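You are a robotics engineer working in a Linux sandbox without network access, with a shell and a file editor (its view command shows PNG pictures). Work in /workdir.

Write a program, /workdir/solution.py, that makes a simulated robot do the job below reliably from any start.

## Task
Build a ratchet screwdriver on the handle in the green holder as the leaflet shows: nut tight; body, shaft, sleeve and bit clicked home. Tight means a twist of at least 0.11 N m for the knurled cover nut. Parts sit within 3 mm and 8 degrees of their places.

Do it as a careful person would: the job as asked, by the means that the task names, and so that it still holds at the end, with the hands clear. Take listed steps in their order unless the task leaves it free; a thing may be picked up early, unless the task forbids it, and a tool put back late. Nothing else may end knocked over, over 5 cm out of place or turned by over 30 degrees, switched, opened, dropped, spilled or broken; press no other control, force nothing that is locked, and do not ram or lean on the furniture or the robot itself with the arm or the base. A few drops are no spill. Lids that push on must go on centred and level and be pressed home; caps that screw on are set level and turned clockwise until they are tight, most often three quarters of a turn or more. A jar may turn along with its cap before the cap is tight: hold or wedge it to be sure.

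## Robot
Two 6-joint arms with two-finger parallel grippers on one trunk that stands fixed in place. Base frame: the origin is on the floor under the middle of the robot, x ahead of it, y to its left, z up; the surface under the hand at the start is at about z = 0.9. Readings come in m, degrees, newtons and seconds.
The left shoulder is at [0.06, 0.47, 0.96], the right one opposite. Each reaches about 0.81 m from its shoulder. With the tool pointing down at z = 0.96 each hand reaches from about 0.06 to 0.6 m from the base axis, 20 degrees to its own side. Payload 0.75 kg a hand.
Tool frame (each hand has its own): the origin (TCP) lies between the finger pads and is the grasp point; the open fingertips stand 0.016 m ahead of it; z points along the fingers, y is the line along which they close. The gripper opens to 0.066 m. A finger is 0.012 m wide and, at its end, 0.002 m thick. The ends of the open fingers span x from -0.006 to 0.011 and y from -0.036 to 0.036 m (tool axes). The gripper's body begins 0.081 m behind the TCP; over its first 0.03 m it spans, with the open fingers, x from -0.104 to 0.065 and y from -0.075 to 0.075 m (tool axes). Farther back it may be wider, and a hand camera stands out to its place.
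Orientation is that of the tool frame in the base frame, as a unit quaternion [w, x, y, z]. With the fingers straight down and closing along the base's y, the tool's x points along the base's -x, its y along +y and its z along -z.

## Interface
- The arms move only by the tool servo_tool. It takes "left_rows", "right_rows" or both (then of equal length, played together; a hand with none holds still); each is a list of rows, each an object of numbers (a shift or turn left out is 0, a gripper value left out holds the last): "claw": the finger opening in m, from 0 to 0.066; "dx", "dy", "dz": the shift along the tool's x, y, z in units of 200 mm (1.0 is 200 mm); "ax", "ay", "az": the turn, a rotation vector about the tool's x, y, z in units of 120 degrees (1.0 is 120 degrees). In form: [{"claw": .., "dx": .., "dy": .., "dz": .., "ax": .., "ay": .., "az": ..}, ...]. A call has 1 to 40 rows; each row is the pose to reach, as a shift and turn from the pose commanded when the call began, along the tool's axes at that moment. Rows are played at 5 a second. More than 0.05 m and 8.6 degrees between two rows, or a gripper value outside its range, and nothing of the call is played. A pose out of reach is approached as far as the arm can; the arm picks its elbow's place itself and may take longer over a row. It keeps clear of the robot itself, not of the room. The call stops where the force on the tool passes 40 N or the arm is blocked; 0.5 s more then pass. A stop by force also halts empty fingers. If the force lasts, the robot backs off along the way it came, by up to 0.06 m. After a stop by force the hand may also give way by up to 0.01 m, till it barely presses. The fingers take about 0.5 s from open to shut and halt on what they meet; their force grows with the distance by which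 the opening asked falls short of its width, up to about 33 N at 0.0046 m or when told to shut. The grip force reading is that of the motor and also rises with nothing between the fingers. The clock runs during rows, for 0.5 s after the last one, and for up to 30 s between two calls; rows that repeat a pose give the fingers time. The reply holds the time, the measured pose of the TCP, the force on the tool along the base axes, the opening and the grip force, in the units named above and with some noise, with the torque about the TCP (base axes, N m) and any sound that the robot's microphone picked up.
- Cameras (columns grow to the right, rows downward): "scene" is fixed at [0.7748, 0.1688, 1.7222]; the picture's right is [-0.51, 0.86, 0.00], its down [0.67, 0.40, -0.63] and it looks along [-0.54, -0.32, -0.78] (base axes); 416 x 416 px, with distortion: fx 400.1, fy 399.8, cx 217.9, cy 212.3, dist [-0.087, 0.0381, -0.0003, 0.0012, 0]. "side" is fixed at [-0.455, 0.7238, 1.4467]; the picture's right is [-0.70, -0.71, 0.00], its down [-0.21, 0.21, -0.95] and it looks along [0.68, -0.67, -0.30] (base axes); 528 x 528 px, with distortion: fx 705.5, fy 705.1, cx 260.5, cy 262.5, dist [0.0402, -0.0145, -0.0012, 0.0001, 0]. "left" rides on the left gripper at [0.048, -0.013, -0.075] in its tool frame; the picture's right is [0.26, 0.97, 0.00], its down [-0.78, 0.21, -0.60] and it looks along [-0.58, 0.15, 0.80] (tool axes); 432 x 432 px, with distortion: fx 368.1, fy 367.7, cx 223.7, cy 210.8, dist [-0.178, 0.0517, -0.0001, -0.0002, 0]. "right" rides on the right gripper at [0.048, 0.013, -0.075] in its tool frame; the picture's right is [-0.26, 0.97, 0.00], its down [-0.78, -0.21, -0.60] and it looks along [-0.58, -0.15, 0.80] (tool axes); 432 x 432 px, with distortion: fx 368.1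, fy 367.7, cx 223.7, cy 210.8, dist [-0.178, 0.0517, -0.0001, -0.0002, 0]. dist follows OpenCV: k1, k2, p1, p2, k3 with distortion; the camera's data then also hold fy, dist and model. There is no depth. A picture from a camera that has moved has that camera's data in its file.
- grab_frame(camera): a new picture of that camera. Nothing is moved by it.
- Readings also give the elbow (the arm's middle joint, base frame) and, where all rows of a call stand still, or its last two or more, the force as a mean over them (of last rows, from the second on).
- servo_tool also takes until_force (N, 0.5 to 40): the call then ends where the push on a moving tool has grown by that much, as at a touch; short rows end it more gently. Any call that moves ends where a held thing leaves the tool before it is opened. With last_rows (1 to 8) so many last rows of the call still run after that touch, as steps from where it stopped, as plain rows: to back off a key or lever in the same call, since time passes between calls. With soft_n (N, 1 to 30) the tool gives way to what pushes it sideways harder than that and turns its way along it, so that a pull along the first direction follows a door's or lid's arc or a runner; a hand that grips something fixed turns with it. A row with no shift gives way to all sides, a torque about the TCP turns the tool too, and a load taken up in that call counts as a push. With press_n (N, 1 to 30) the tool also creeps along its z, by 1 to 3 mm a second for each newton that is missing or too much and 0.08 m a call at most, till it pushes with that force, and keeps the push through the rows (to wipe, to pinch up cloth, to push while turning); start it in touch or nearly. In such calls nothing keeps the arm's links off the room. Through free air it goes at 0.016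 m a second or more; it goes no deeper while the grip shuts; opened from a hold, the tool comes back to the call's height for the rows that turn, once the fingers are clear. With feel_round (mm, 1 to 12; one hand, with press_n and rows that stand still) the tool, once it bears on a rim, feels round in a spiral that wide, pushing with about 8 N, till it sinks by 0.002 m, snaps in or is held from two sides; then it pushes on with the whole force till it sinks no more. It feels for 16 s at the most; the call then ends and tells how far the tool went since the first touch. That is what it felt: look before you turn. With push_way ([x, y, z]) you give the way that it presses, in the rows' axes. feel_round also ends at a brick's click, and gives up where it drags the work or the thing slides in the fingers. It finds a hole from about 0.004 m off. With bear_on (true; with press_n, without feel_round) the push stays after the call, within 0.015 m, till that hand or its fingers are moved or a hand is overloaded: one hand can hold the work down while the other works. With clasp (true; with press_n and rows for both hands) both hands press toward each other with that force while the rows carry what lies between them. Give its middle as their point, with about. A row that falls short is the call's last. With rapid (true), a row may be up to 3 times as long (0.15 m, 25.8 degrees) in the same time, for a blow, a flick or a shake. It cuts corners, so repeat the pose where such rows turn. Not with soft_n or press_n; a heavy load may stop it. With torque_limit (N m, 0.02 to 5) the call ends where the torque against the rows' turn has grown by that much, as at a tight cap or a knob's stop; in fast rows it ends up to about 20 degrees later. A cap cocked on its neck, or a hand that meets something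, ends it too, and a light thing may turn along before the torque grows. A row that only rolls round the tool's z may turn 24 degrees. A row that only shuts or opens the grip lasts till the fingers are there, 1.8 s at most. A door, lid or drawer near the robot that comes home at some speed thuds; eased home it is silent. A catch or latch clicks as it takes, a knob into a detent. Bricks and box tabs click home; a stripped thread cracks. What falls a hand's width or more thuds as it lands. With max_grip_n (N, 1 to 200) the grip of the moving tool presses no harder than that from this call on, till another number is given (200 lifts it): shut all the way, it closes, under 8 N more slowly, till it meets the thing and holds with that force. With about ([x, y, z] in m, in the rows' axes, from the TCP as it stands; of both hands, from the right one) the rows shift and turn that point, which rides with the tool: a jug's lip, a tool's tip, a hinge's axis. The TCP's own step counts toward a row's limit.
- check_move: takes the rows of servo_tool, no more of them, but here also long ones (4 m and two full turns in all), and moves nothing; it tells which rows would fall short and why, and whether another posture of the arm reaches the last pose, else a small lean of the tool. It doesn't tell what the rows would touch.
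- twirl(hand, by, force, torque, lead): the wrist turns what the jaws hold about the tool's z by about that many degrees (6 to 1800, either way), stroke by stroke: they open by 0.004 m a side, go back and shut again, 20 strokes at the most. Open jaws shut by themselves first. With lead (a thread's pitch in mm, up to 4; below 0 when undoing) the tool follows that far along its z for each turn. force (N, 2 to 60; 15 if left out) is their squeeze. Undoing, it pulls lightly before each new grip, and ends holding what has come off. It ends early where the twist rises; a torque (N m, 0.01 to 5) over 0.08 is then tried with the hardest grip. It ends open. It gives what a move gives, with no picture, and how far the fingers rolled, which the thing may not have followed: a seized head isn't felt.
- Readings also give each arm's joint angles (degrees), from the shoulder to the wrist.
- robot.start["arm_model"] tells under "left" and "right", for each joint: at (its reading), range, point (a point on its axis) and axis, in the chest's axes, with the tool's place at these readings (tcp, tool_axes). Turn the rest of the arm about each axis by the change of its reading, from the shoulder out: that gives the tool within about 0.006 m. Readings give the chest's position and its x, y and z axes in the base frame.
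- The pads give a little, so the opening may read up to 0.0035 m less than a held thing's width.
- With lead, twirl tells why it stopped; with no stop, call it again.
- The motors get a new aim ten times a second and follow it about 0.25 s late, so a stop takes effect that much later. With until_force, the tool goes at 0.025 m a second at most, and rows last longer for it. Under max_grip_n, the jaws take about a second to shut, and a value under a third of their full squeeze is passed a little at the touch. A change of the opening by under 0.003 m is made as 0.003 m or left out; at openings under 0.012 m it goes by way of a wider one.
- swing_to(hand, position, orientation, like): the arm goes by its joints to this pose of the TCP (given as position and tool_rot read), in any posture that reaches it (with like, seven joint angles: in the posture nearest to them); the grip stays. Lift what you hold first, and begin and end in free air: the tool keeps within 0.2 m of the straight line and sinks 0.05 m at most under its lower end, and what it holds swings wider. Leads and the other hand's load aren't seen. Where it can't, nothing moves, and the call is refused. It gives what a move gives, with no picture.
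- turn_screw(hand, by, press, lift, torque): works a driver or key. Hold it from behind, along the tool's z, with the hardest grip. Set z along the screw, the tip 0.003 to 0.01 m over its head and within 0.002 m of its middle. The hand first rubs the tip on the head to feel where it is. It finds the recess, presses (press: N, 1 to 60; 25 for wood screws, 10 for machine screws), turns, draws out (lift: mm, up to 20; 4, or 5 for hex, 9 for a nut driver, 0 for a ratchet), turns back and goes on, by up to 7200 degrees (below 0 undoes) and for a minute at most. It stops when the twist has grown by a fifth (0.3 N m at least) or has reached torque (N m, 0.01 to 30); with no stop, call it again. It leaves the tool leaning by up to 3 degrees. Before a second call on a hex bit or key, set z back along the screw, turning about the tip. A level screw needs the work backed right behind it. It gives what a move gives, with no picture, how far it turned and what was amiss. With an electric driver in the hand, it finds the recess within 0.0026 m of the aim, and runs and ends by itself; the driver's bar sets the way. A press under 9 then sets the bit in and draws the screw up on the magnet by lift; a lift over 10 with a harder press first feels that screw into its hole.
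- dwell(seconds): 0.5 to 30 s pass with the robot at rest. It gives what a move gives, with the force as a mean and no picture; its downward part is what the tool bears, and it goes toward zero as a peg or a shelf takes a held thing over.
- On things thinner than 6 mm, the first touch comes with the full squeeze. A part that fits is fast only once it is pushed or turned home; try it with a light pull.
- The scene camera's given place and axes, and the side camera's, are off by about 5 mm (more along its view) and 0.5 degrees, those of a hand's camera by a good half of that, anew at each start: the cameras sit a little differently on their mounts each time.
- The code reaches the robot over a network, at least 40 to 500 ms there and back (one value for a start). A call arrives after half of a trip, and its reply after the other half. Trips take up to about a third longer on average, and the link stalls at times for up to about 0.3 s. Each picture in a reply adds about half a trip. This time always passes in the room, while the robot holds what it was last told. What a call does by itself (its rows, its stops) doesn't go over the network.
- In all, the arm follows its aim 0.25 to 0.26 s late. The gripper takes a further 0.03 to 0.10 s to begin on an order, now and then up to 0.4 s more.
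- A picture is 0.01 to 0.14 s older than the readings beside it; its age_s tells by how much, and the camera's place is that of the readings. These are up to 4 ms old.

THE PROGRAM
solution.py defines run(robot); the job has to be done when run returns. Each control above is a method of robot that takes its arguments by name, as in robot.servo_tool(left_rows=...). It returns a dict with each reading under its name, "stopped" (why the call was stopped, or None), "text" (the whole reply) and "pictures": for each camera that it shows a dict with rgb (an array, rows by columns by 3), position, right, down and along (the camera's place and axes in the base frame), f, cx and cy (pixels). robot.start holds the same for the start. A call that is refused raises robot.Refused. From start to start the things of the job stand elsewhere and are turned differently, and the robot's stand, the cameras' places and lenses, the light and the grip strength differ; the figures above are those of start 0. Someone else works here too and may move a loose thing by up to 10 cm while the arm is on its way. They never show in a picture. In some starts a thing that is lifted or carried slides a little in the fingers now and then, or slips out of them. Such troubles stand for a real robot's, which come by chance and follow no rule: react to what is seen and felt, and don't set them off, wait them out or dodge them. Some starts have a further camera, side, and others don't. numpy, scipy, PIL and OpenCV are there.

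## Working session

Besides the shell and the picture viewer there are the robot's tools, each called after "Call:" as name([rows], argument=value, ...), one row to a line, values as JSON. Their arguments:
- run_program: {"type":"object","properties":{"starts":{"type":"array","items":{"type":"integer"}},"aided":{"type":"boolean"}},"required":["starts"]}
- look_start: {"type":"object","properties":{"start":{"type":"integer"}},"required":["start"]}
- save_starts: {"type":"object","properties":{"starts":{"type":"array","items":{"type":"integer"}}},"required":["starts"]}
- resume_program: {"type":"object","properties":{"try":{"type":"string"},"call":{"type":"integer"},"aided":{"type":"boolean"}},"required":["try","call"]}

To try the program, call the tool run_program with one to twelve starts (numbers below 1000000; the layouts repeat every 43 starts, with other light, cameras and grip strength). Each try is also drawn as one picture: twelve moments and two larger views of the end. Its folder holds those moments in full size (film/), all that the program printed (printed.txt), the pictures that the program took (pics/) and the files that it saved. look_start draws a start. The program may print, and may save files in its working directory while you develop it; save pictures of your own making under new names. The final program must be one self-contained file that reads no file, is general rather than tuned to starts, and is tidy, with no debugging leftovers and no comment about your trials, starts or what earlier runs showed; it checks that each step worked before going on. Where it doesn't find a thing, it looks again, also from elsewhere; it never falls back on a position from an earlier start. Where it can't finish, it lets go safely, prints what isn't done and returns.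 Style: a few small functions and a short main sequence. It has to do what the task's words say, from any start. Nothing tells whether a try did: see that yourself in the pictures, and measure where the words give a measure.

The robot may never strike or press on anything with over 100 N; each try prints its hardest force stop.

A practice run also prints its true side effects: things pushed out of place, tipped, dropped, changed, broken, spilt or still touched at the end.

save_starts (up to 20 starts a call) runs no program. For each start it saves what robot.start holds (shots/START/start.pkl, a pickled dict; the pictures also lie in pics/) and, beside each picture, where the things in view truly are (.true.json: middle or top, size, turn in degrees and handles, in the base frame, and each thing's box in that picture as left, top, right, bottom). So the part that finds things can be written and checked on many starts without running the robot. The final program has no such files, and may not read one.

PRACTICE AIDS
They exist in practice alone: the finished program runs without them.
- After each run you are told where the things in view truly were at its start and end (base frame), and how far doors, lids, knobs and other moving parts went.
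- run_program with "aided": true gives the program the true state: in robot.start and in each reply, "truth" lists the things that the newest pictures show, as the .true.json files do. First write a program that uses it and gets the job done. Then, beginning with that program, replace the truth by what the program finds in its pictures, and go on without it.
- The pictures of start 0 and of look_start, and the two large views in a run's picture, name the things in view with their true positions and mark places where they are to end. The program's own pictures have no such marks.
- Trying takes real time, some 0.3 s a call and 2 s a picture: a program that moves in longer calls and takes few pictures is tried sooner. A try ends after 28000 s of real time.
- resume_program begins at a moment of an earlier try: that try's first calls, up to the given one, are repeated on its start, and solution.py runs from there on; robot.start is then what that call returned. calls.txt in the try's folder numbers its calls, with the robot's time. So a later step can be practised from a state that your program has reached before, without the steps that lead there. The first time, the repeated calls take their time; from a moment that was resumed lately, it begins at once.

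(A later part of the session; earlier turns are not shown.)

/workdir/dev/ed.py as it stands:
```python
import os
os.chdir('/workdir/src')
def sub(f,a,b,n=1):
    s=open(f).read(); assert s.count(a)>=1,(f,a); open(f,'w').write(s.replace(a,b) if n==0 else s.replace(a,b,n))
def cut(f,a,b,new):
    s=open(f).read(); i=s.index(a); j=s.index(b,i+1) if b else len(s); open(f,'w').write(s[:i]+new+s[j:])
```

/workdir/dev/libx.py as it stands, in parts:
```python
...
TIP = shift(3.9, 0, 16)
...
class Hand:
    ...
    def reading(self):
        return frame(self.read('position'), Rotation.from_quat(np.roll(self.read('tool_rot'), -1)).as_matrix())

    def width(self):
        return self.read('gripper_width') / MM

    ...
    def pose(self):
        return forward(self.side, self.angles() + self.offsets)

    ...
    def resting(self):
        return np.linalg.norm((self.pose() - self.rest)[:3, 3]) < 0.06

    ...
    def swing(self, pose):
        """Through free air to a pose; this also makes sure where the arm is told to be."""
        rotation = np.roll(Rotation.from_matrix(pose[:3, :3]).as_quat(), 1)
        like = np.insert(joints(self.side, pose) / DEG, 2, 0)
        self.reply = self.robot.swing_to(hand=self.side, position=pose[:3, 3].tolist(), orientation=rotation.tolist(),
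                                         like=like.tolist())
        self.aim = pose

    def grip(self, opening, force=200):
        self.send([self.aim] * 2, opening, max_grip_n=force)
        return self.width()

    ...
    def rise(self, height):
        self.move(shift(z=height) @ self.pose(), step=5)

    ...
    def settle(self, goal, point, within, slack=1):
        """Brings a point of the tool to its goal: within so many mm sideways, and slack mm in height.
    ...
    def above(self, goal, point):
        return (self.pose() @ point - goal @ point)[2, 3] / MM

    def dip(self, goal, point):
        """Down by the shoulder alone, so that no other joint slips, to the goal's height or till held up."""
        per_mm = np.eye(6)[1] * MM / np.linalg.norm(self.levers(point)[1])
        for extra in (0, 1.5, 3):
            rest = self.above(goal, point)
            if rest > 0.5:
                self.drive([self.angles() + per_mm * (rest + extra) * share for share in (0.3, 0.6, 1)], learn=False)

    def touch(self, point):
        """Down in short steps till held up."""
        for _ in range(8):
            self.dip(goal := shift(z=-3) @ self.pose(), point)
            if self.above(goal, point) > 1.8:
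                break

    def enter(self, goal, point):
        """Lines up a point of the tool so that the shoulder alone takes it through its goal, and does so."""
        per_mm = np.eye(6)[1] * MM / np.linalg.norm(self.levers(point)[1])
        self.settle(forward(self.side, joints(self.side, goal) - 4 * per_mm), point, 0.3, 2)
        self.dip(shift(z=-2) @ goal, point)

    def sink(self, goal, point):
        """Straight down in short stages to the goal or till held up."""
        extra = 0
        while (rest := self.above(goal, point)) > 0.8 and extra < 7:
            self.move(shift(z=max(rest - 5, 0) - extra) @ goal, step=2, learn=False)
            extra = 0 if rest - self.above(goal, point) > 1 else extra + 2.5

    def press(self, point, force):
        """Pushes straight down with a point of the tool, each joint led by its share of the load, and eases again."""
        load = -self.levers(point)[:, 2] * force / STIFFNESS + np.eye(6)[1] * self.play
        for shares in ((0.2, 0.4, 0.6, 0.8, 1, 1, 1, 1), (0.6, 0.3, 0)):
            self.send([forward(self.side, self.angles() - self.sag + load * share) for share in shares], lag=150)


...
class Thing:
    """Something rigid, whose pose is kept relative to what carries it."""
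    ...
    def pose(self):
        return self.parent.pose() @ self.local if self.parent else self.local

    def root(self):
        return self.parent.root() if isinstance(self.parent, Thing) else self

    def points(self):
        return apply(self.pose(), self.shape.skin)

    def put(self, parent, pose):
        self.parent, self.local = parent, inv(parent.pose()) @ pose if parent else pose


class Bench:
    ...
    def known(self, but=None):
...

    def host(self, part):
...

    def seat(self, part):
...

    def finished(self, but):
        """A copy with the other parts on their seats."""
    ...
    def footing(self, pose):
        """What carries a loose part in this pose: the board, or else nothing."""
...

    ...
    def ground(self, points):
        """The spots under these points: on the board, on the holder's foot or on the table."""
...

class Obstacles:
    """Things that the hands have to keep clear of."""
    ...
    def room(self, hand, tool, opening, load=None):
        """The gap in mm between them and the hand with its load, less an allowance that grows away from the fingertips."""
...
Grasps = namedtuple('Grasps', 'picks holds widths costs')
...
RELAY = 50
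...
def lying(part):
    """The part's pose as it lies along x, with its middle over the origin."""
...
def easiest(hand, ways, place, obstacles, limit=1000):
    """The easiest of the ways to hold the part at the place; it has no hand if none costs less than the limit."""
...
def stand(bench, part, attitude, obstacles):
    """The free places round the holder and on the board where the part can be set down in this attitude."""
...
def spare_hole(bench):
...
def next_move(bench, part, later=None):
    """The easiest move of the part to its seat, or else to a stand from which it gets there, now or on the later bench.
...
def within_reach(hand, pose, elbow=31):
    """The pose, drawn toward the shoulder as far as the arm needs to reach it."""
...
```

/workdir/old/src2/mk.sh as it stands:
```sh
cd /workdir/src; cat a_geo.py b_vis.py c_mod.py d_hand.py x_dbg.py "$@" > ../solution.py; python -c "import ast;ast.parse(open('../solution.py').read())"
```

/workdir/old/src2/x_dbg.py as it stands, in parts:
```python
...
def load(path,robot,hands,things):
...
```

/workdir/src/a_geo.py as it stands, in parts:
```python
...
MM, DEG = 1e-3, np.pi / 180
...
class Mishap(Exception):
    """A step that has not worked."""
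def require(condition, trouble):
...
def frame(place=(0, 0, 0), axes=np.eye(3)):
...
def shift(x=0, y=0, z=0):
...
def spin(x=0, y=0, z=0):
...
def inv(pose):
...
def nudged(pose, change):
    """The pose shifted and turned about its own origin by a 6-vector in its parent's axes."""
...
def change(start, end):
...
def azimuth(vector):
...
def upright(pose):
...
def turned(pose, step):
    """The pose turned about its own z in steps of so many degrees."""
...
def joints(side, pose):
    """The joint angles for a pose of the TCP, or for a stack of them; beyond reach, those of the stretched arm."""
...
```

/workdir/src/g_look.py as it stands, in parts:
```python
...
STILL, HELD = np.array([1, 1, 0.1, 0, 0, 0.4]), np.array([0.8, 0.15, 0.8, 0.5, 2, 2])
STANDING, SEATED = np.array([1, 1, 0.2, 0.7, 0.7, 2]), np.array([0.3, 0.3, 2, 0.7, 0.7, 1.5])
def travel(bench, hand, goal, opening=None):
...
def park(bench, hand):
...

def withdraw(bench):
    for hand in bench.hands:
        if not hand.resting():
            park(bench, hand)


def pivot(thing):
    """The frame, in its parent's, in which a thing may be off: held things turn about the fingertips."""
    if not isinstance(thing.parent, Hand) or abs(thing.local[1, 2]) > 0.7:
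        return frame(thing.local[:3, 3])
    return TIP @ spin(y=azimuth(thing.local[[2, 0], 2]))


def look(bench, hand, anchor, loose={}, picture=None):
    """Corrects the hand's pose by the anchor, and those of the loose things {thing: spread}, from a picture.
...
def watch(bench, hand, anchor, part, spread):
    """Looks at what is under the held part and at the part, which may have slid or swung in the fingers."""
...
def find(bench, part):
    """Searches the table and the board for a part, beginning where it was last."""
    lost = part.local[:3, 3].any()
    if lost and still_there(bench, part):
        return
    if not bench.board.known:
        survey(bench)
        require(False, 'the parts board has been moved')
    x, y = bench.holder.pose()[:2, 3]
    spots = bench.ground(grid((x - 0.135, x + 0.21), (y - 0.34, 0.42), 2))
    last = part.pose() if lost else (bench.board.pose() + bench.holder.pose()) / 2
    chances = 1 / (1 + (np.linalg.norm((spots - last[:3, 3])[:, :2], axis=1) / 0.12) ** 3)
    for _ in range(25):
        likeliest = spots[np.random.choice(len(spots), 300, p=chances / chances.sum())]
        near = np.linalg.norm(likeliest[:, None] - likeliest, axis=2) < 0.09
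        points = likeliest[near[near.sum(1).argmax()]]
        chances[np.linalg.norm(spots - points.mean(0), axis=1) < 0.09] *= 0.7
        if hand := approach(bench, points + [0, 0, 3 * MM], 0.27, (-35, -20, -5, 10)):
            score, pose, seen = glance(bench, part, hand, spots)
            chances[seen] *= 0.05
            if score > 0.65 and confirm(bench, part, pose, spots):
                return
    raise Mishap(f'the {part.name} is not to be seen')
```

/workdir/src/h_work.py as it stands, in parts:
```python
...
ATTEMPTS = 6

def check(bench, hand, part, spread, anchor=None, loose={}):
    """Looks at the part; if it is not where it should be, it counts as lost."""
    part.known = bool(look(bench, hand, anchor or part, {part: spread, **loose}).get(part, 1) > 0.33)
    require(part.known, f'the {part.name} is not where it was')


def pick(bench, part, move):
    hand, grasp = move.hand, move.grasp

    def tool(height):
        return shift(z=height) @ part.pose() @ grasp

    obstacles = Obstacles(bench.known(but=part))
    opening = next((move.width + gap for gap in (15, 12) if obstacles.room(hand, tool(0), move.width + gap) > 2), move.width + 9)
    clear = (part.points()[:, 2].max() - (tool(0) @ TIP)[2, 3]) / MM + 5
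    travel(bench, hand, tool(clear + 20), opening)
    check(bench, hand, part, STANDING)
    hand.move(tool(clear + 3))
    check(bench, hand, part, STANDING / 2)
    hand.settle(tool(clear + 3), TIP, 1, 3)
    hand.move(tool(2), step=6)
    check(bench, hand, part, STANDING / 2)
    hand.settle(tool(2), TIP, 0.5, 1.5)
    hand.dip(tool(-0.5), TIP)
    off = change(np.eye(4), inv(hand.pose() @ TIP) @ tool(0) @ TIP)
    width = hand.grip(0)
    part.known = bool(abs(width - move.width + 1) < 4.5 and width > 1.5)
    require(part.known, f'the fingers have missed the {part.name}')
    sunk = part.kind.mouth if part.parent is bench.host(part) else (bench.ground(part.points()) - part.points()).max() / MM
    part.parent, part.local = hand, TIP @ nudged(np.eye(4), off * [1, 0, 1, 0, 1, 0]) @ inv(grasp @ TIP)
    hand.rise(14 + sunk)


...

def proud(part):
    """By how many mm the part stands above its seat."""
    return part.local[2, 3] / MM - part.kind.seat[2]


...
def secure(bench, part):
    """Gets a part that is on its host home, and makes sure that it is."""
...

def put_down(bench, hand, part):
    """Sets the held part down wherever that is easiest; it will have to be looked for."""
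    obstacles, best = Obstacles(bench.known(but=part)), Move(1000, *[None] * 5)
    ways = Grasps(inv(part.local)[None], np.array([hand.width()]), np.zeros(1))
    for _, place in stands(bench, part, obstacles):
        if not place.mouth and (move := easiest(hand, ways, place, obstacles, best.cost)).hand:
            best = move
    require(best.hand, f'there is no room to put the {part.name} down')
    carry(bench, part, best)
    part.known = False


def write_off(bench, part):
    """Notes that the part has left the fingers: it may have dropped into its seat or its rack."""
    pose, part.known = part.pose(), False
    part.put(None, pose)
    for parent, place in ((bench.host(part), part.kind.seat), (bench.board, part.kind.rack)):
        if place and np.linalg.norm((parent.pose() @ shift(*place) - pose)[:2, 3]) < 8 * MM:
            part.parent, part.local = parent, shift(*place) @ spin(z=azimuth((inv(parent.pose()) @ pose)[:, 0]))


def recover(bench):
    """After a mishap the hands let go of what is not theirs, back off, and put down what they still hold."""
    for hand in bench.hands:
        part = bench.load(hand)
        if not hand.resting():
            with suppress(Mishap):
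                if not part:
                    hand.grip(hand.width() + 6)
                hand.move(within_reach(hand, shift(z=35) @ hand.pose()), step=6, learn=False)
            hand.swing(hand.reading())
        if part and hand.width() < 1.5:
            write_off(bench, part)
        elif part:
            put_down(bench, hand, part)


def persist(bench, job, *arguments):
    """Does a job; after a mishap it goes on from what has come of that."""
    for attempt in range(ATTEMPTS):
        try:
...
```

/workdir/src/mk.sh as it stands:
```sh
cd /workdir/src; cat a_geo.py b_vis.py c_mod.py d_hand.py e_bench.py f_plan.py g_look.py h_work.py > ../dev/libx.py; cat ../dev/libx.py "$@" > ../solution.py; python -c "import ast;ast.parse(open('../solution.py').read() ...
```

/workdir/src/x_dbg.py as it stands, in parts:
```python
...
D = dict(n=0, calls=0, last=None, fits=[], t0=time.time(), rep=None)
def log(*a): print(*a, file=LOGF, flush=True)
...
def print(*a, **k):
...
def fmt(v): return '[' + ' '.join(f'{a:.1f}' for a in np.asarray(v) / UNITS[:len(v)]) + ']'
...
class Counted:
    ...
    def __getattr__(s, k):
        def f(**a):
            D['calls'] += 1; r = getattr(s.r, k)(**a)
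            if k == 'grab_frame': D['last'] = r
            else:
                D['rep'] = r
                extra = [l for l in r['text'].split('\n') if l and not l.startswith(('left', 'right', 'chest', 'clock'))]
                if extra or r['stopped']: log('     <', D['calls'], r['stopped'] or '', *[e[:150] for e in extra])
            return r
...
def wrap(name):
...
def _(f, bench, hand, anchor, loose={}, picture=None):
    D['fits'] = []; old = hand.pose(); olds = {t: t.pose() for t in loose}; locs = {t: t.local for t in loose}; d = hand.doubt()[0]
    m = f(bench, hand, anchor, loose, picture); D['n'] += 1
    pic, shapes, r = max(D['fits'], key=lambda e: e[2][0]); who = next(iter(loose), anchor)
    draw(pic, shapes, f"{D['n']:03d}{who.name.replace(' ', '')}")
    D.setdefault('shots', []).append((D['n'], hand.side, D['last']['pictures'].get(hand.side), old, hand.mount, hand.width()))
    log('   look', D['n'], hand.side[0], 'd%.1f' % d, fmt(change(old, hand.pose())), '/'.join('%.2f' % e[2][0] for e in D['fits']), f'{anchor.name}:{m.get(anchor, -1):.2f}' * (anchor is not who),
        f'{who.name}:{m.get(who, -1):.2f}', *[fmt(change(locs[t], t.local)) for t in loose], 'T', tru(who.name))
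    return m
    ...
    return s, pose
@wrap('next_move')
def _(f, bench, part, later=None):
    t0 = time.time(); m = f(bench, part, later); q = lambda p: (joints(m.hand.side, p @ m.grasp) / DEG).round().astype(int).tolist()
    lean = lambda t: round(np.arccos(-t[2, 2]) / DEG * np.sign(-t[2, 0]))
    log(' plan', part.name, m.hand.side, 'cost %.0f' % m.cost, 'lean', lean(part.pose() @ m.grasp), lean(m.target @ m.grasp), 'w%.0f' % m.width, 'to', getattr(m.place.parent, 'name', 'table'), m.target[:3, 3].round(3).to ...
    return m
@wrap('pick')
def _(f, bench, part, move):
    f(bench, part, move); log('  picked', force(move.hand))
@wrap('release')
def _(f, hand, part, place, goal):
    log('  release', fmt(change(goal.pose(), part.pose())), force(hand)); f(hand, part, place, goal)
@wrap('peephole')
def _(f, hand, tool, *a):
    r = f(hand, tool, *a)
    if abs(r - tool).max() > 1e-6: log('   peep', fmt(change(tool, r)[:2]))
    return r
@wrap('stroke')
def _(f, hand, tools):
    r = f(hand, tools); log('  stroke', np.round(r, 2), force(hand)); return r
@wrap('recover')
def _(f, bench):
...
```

```bash
cd /workdir/src; PYTHONPATH=../dev python - <<'E'
from ed import *
sub('g_look.py',"""    withdraw(bench)
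    scene =""","""    for hand in bench.hands:
        park(bench, hand)
    scene =""")
cut('g_look.py','def withdraw','def pivot','')
sub('g_look.py',"""        require(False, 'the parts board has been moved')""","""        raise Mishap('the parts board has been moved')""")
cut('h_work.py','def check','def proud','''def check(bench, hand, part, spread):
    """Looks at the part; if it is not where it should be, it counts as lost."""
    part.known = bool(look(bench, hand, part, {part: spread}).get(part, 1) > 0.4)
    require(part.known, f'the {part.name} is not where it was')


def pick(bench, part, move):
    def tool(height):
        return shift(z=height) @ part.pose() @ move.pick

    hand, obstacles = move.hand, Obstacles(bench.known(but=part))
    opening = next((move.width + gap for gap in (15, 12) if obstacles.room(hand, tool(0), move.width + gap) > 2), move.width + 9)
    clear = (part.points()[:, 2].max() - (tool(0) @ TIP)[2, 3]) / MM + 5
    travel(bench, hand, tool(clear + 20), opening)
    check(bench, hand, part, STANDING)
    hand.move(tool(clear + 3))
    check(bench, hand, part, STANDING / 2)
    hand.settle(tool(clear + 3), TIP, 1, 3)
    hand.move(tool(2), step=6)
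    check(bench, hand, part, STANDING / 2)
    hand.settle(tool(2), TIP, 0.5, 1.5)
    hand.dip(tool(-0.5 if upright(part.pose()) else -1), TIP)
    off = change(np.eye(4), inv(hand.pose() @ TIP) @ tool(0) @ TIP)
    part.width = hand.grip(0)
    part.known = bool(max(1.5, 0.6 * min(move.width, part.kind.width)) < part.width < move.width + 4)
    require(part.known, f'the fingers have missed the {part.name}')
    sunk = part.kind.mouth if part.parent is bench.host(part) else (bench.ground(part.points()) - part.points()).max() / MM
    part.parent, part.local = hand, TIP @ nudged(np.eye(4), off * [1, 0, 1, 0, 1, 0]) @ inv(move.hold @ TIP)
    hand.rise(14 + sunk)


def set_down(bench, hand, part, goal):
    """Brings the held part down till it rests at its goal on the table or the board."""
    travel(bench, hand, shift(z=20) @ goal.pose() @ inv(part.local))
    watch(bench, hand, bench.board, part, HELD)
    hand.move(shift(z=9) @ goal.pose() @ inv(part.local))
    look(bench, hand, bench.board, {part: HELD / 2})
    hand.settle(shift(z=6) @ goal.pose() @ inv(part.local), part.local, 1.5, 2)
    hand.touch(part.local)


def insert(bench, hand, part, place, goal):
    """Brings the held part down into its goal, as far as it goes freely; after a miss, a little aside and turned."""
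    def tool(height, aside=(0, 0), twist=0):
        return shift(*aside, height) @ goal.pose() @ spin(z=twist) @ inv(part.local)

    def looks_right(spread):
        matches = watch(bench, hand, place.parent, part, spread)
        require(hand.width() > part.width / 2, f'the {part.name} has slipped out')
        require(matches.get(part, 1) > 0.36, f'the {part.name} is askew in the fingers')
        return any(match > 0.45 and thing.root() is place.parent.root() for thing, match in matches.items())

    for attempt, twist in enumerate((0, 0, 6, -6, 12, -12, 18, -18, 24, -24, 30)):
        travel(bench, hand, tool(place.mouth + 18))
        if not looks_right(HELD):
            hand.checked = None
            continue
        hand.move(tool(place.mouth + 6, twist=twist))
        looks_right(HELD / 2)
        aside = np.random.normal(0, min(0.3 * attempt, 0.6), 2)
        if part.name.startswith('pawl'):
            aside += 0.08 * (place.parent.pose()[:2, :2] @ part.kind.seat[:2])
        hand.enter(tool(place.mouth, aside, twist), part.local)
        hand.sink(tool(place.depth, aside, twist), part.local)
        match = watch(bench, hand, place.parent, part, HELD / 2).get(part, 1)
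        if match > 0.3 and hand.above(tool(place.depth), part.local) < min(4.5, (place.mouth - place.depth) / 2):
            return
        hand.rise(place.mouth + 5 - hand.above(tool(0), part.local))
    raise Mishap(f'the {part.name} does not go in')


def carry(bench, part, move):
    """Takes the part, unless it is held already, to the move's target and lets go of it."""
    hand, place, goal, sure = move.hand, move.place, Thing('goal', None), upright(part.pose())
    goal.put(place.parent or bench.footing(move.target), move.target)
    if part.parent is not hand:
        pick(bench, part, move)
    if place.mouth:
        insert(bench, hand, part, place, goal)
    else:
        set_down(bench, hand, part, goal)
    top = (part.points()[:, 2].max() - (hand.pose() @ TIP)[2, 3]) / MM
    hand.grip(max(hand.width() + 7, part.kind.width + 6))
    kept = [0, 0, 0.6 * (part.kind.push is not None)] if place.mouth else [1, 1, 0]
    part.put(goal.parent, frame((part.pose() - goal.pose())[:3, 3] * kept) @ goal.pose())
    part.known = sure
    hand.rise(top + 12)


''')
sub('h_work.py',"""        hand.grip(0)
    else:
        hand.enter(part.pose() @ way, corner)
    for force in (12, 18, 23, 27) if kind.push is not None else (6,):
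        if not hand.clicked:
            hand.press(corner, force)
""","""        part.known = hand.grip(0) > 2.5
        require(part.known, f'the fingers have missed the {part.name}')
    else:
        hand.enter(part.pose() @ way, corner)
    for force in (12, 18, 23, 27) if kind.push is not None else (6,):
        if not hand.clicked and hand.above(bench.seat(part) @ way, corner) > -5:
            hand.press(corner, force)
""")
cut('h_work.py','def put_down',None,'''def put_down(bench, hand, part):
    """Sets the held part down wherever that works; it will have to be looked for."""
    obstacles, hold = Obstacles(bench.known(but=part)), inv(part.local)[None]
    places = [stand(bench, part, attitude, obstacles) for attitude in (np.eye(4), lying(part))]
    for place in [spare_hole(bench), *places[::-1]] if part.name == 'shaft' else places[::-1 if part.name == 'bit' else 1]:
        move = easiest(hand, Grasps(hold, hold, np.array([hand.width()]), np.zeros(1)), place, obstacles)
        if move.hand and part.parent is hand:
            with suppress(Mishap):
                carry(bench, part, move)
                part.known = False
    require(part.parent is not hand, f'the {part.name} can not be put down')


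def write_off(bench, part):
    """Notes that the part has left the fingers: it may have dropped into its seat, into its rack or straight down."""
    pose, part.known = part.pose(), False
    part.put(None, frame(bench.ground(pose[None, :3, 3])[0]))
    for parent, place in ((bench.host(part), part.kind.seat), (bench.board, part.kind.rack)):
        if place and np.linalg.norm((parent.pose() @ shift(*place) - pose)[:2, 3]) < 8 * MM:
            part.parent, part.local = parent, shift(*place) @ spin(z=azimuth((inv(parent.pose()) @ pose)[:, 0]))


def recover(bench):
    """After a mishap the hands let go of what is not theirs, back off, and put down what they still hold."""
    for hand in bench.hands:
        if (part := bench.load(hand)) and hand.grip(0) < part.width / 2:
            write_off(bench, part)
        if not hand.resting():
            with suppress(Mishap, bench.robot.Refused):
                if not bench.load(hand):
                    hand.grip(hand.width() + 6)
                hand.move(within_reach(hand, shift(z=35) @ hand.pose()), step=6, learn=False)
            with suppress(bench.robot.Refused):
                hand.swing(hand.reading())
        if bench.load(hand):
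            put_down(bench, hand, part)


def persist(bench, job, *arguments):
    """Does a job; after a mishap it goes on from what has come of that."""
    for attempt in range(ATTEMPTS):
        try:
            if attempt:
                recover(bench)
            return job(bench, *arguments)
        except (Mishap, bench.robot.Refused) as mishap:
            print(trouble := str(mishap))
    raise Mishap(trouble)


def mount(bench, part):
    """Gets the part from wherever it is to its seat. One that has twice not gone home is lifted off and set on anew."""
    for _ in range(7):
        if not part.known:
            find(bench, part)
        if part.parent is bench.host(part) and (part.misfits < 2 or proud(part) < 1):
            part.misfits += 1
            return secure(bench, part)
        move, part.misfits = next_move(bench, part), 0
        part.known = bool(move.hand)
        require(move.hand, f'the hands find no way to take the {part.name} to its place')
        carry(bench, part, move)
    raise Mishap(f'the {part.name} has not got to its seat')


def fetch_early(bench, part):
    """Finds the loose part, and moves it now if the finished screwdriver would be in the way of taking it."""
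    if not part.known:
        find(bench, part)
    later = bench.finished(but=part)
    if (late := next_move(later, part)).cost > 5 * RELAY and (early := next_move(bench, part, later)).cost < late.cost - RELAY:
        carry(bench, part, early)
        find(bench, part)


def withdraw(bench):
    for hand in bench.hands:
        if not hand.resting():
            park(bench, hand)


def run(robot):
    bench = Bench(robot)
    left = list(bench.parts)
    try:
        persist(bench, survey)
        with suppress(Mishap):
            persist(bench, fetch_early, left[-1])
        while left:
            bench.right.clicked = False
            persist(bench, mount, left[0])
            left.pop(0)
    except Mishap:
        print('Not done:', ', '.join(part.name for part in left))
        with suppress(Mishap):
            persist(bench, recover)
    with suppress(Mishap):
        persist(bench, withdraw)
''')
cut('x_dbg.py',"@wrap('next_move')","@wrap('stroke')","""@wrap('next_move')
def _(f, bench, part, later=None):
    t0 = time.time(); m = f(bench, part, later); q = lambda t: (joints(m.hand.side, t) / DEG).round().astype(int).tolist()
    lean = lambda t: round(np.arccos(-t[2, 2]) / DEG * np.sign(-t[2, 0]))
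    if m.hand: log(' plan', part.name, m.hand.side, 'cost %.0f' % m.cost, 'lean', lean(part.pose() @ m.pick), lean(m.target @ m.hold), 'w%.0f' % m.width, 'to', getattr(m.place.parent, 'name', 'table'), 'up' * bool(upright(m.target)), m.target[:3, 3].round(3).tolist(), q(part.pose() @ m.pick), q(m.target @ m.hold), '%.0fs' % (time.time() - t0))
    else: log(' plan none')
    return m
@wrap('pick')
def _(f, bench, part, move):
    f(bench, part, move); log('  picked', force(move.hand))
@wrap('insert')
def _(f, bench, hand, part, place, goal):
    f(bench, hand, part, place, goal); log('  release', fmt(change(goal.pose(), part.pose())), force(hand))
@wrap('set_down')
def _(f, bench, hand, part, goal):
    f(bench, hand, part, goal); log('  release', fmt(change(goal.pose(), part.pose())), force(hand))
@wrap('look_among')
def _(f, bench, hand, anchor, part, spread, candidates, picture):
    D['quiet'] = len(candidates); D['among'] = []; m = f(bench, hand, anchor, part, spread, candidates, picture)
    log('    among', *['%.0f' % (100 * v) for v in D['among']], fmt(change(candidates[0], part.local)), 'yaw %.0f' % azimuth(part.pose()[:, 0])); return m
""")
sub('x_dbg.py',"""    m = f(bench, hand, anchor, loose, picture); D['n'] += 1
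""","""    m = f(bench, hand, anchor, loose, picture)
    if D.get('quiet'): D['quiet'] -= 1; D['among'].append(m.get(next(iter(loose)), 0)); return m
    D['n'] += 1
""")
sub('x_dbg.py',"""extra = [l for l in r['text'].split('\\n') if l and not l.startswith(('left', 'right', 'chest', 'clock'))]""","""extra = [l for l in r['text'].split('\\n') if l and not l.startswith(('left', 'right', 'chest', 'clock', 'stops so', 'stopped'))]""")
E
sh mk.sh x_dbg.py; sleep 420; cat /tmp/p1.txt /tmp/p2.txt
```

```text
0  | 321:R269/0>0t_E R138/45>-45b,R11/20 27s
1  | late263/263 R263/25>25t_,L138/45>-45b,R17/20 52s
2  | late208 R208/-25>65bS,R5/10 13s
3  | late145 R145/40>-50b,R11/20 11s
4  | late224 R224/5>5t_,L127/45>-45b,R7/15 33s
5  | late372/398 L372/35>35b_S,L154/-45>45t,R40/30 44s
6  | 1000:R212/-30>60bS R17/20 10s
7  | late143 R143/45>-45b,R17/20 12s
8  | late249 R249/10>10t_,L146/45>-45b,R25/25 34s
9  | late272/265 R272/-25>-25t_,R143/45>-45b,R17/20 47s
10  | late305/341 L305/0>0b_E,L155/-45>45t,R40/30 26s
11  | 341:R256/-5>-5b_ L134/-45>45b,R17/20 26s
12  | late140 L140/40>-50b,R16/20 11s
13  | late149 R149/40>-50b,R17/20 11s
14  | late309/309 R309/-15>-15b_E,L132/-45>45b,R17/20 31s
15  | 1000:R244/-5>-5t_ L135/45>-45b,R17/20 21s
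16  | late234 R234/40>-50bS,R22/25 21s
17  | late140 R140/45>-45b,R14/20 13s
20  | late162 R162/-25>65b,R11/15 12s
21  | late205 R205/45>-45bS,R11/20 12s
22  | late143 R143/45>-45b,R16/20 10s
23  | late160 R160/-30>60b,R17/20 10s
24  | late260/261 L260/20>20b_,L143/-45>45t,R28/25 42s
25  | late229 L229/-25>65b,R70/35 13s
26  | late239 R239/10>10b_,L134/45>-45b,R11/20 35s
27  | 293:R242/15>15b_ L131/-45>45t,R12/20 33s
28  | late210 R210/40>-50bS,R11/20 14s
30  | late174 L174/-25>65b,R11/15 13s
31  | late256/353 R256/-25>65bS,R16/20 18s
32  | late190 R190/40>-50bS,R13/20 9s
34  | late243 L243/-25>65b,R37/35 10s
35  | late244 R244/-25>65bS,R12/20 10s
36  | late142 L142/40>-50b,R12/20 11s
38  | late143 L143/40>-50b,R14/20 11s
39  | late244 L244/-25>65bS,R20/25 8s
```

```bash
cd /workdir; ls; ls src dev runs | head -120; wc -l src/*.py solution.py
```

```text
dev
old
pics
runs
shots
solution.py
src
start0
v
dev:
bitv.py
bundle.py
cal_f.pkl
cal_f.py
cal_h.py
cal_p.pkl
cal_p.py
cam0.py
common.py
crop.py
e1.py
e2.py
e3.py
ed.py
fd.py
fits.pkl
gr.py
gs.py
gs2.py
lay.pkl
lay.py
lead.py
lf.py
lib0.py
lib1.py
libx.py
mod0.py
mod1.py
mont.py
ms.py
pl.py
pl2.py
plot.py
prof.py
reach.py
rt.py
sm.sh
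stiff.py
sv.py
t1.py
t2.py
t3.py
t4.py
t5.pkl
t5.py
t6.py
t7.py
tab.py
vis.py
yw.py

runs:
003_start3
004_start3
005_start3
005_start6
005_start9
006_start3
007_start3
008_start3
009_start3
010_start3
011_start3
012_start3
013_start3
014_start3
015_start3
016_start3
017_start3
018_start3
019_start3
020_start3
021_start3
022_start3
023_start3
024_start3
025_start3
026_start3
027_start3
028_start3
029_start1
029_start10
029_start14
029_start17
029_start19
029_start2
029_start24
029_start25
029_start37
029_start5
029_start6
029_start9
030_start4
030_start7
031_start4
031_start7
032_start7
033_start0
033_start1
033_start10
033_start11
033_start12
033_start14
033_start2
033_start3
033_start5
033_start6
033_start8
033_start9

src:
a_geo.py
b_vis.py
c_mod.py
d_hand.py
e_bench.py
f_plan.py
g_look.py
h_work.py
   119 src/a_geo.py
   290 src/b_vis.py
    92 src/c_mod.py
   197 src/d_hand.py
   112 src/e_bench.py
   185 src/f_plan.py
   247 src/g_look.py
   272 src/h_work.py
     1 src/x_arg.py
   114 src/x_dbg.py
    11 src/x_res.py
  1628 solution.py
  3268 total
```

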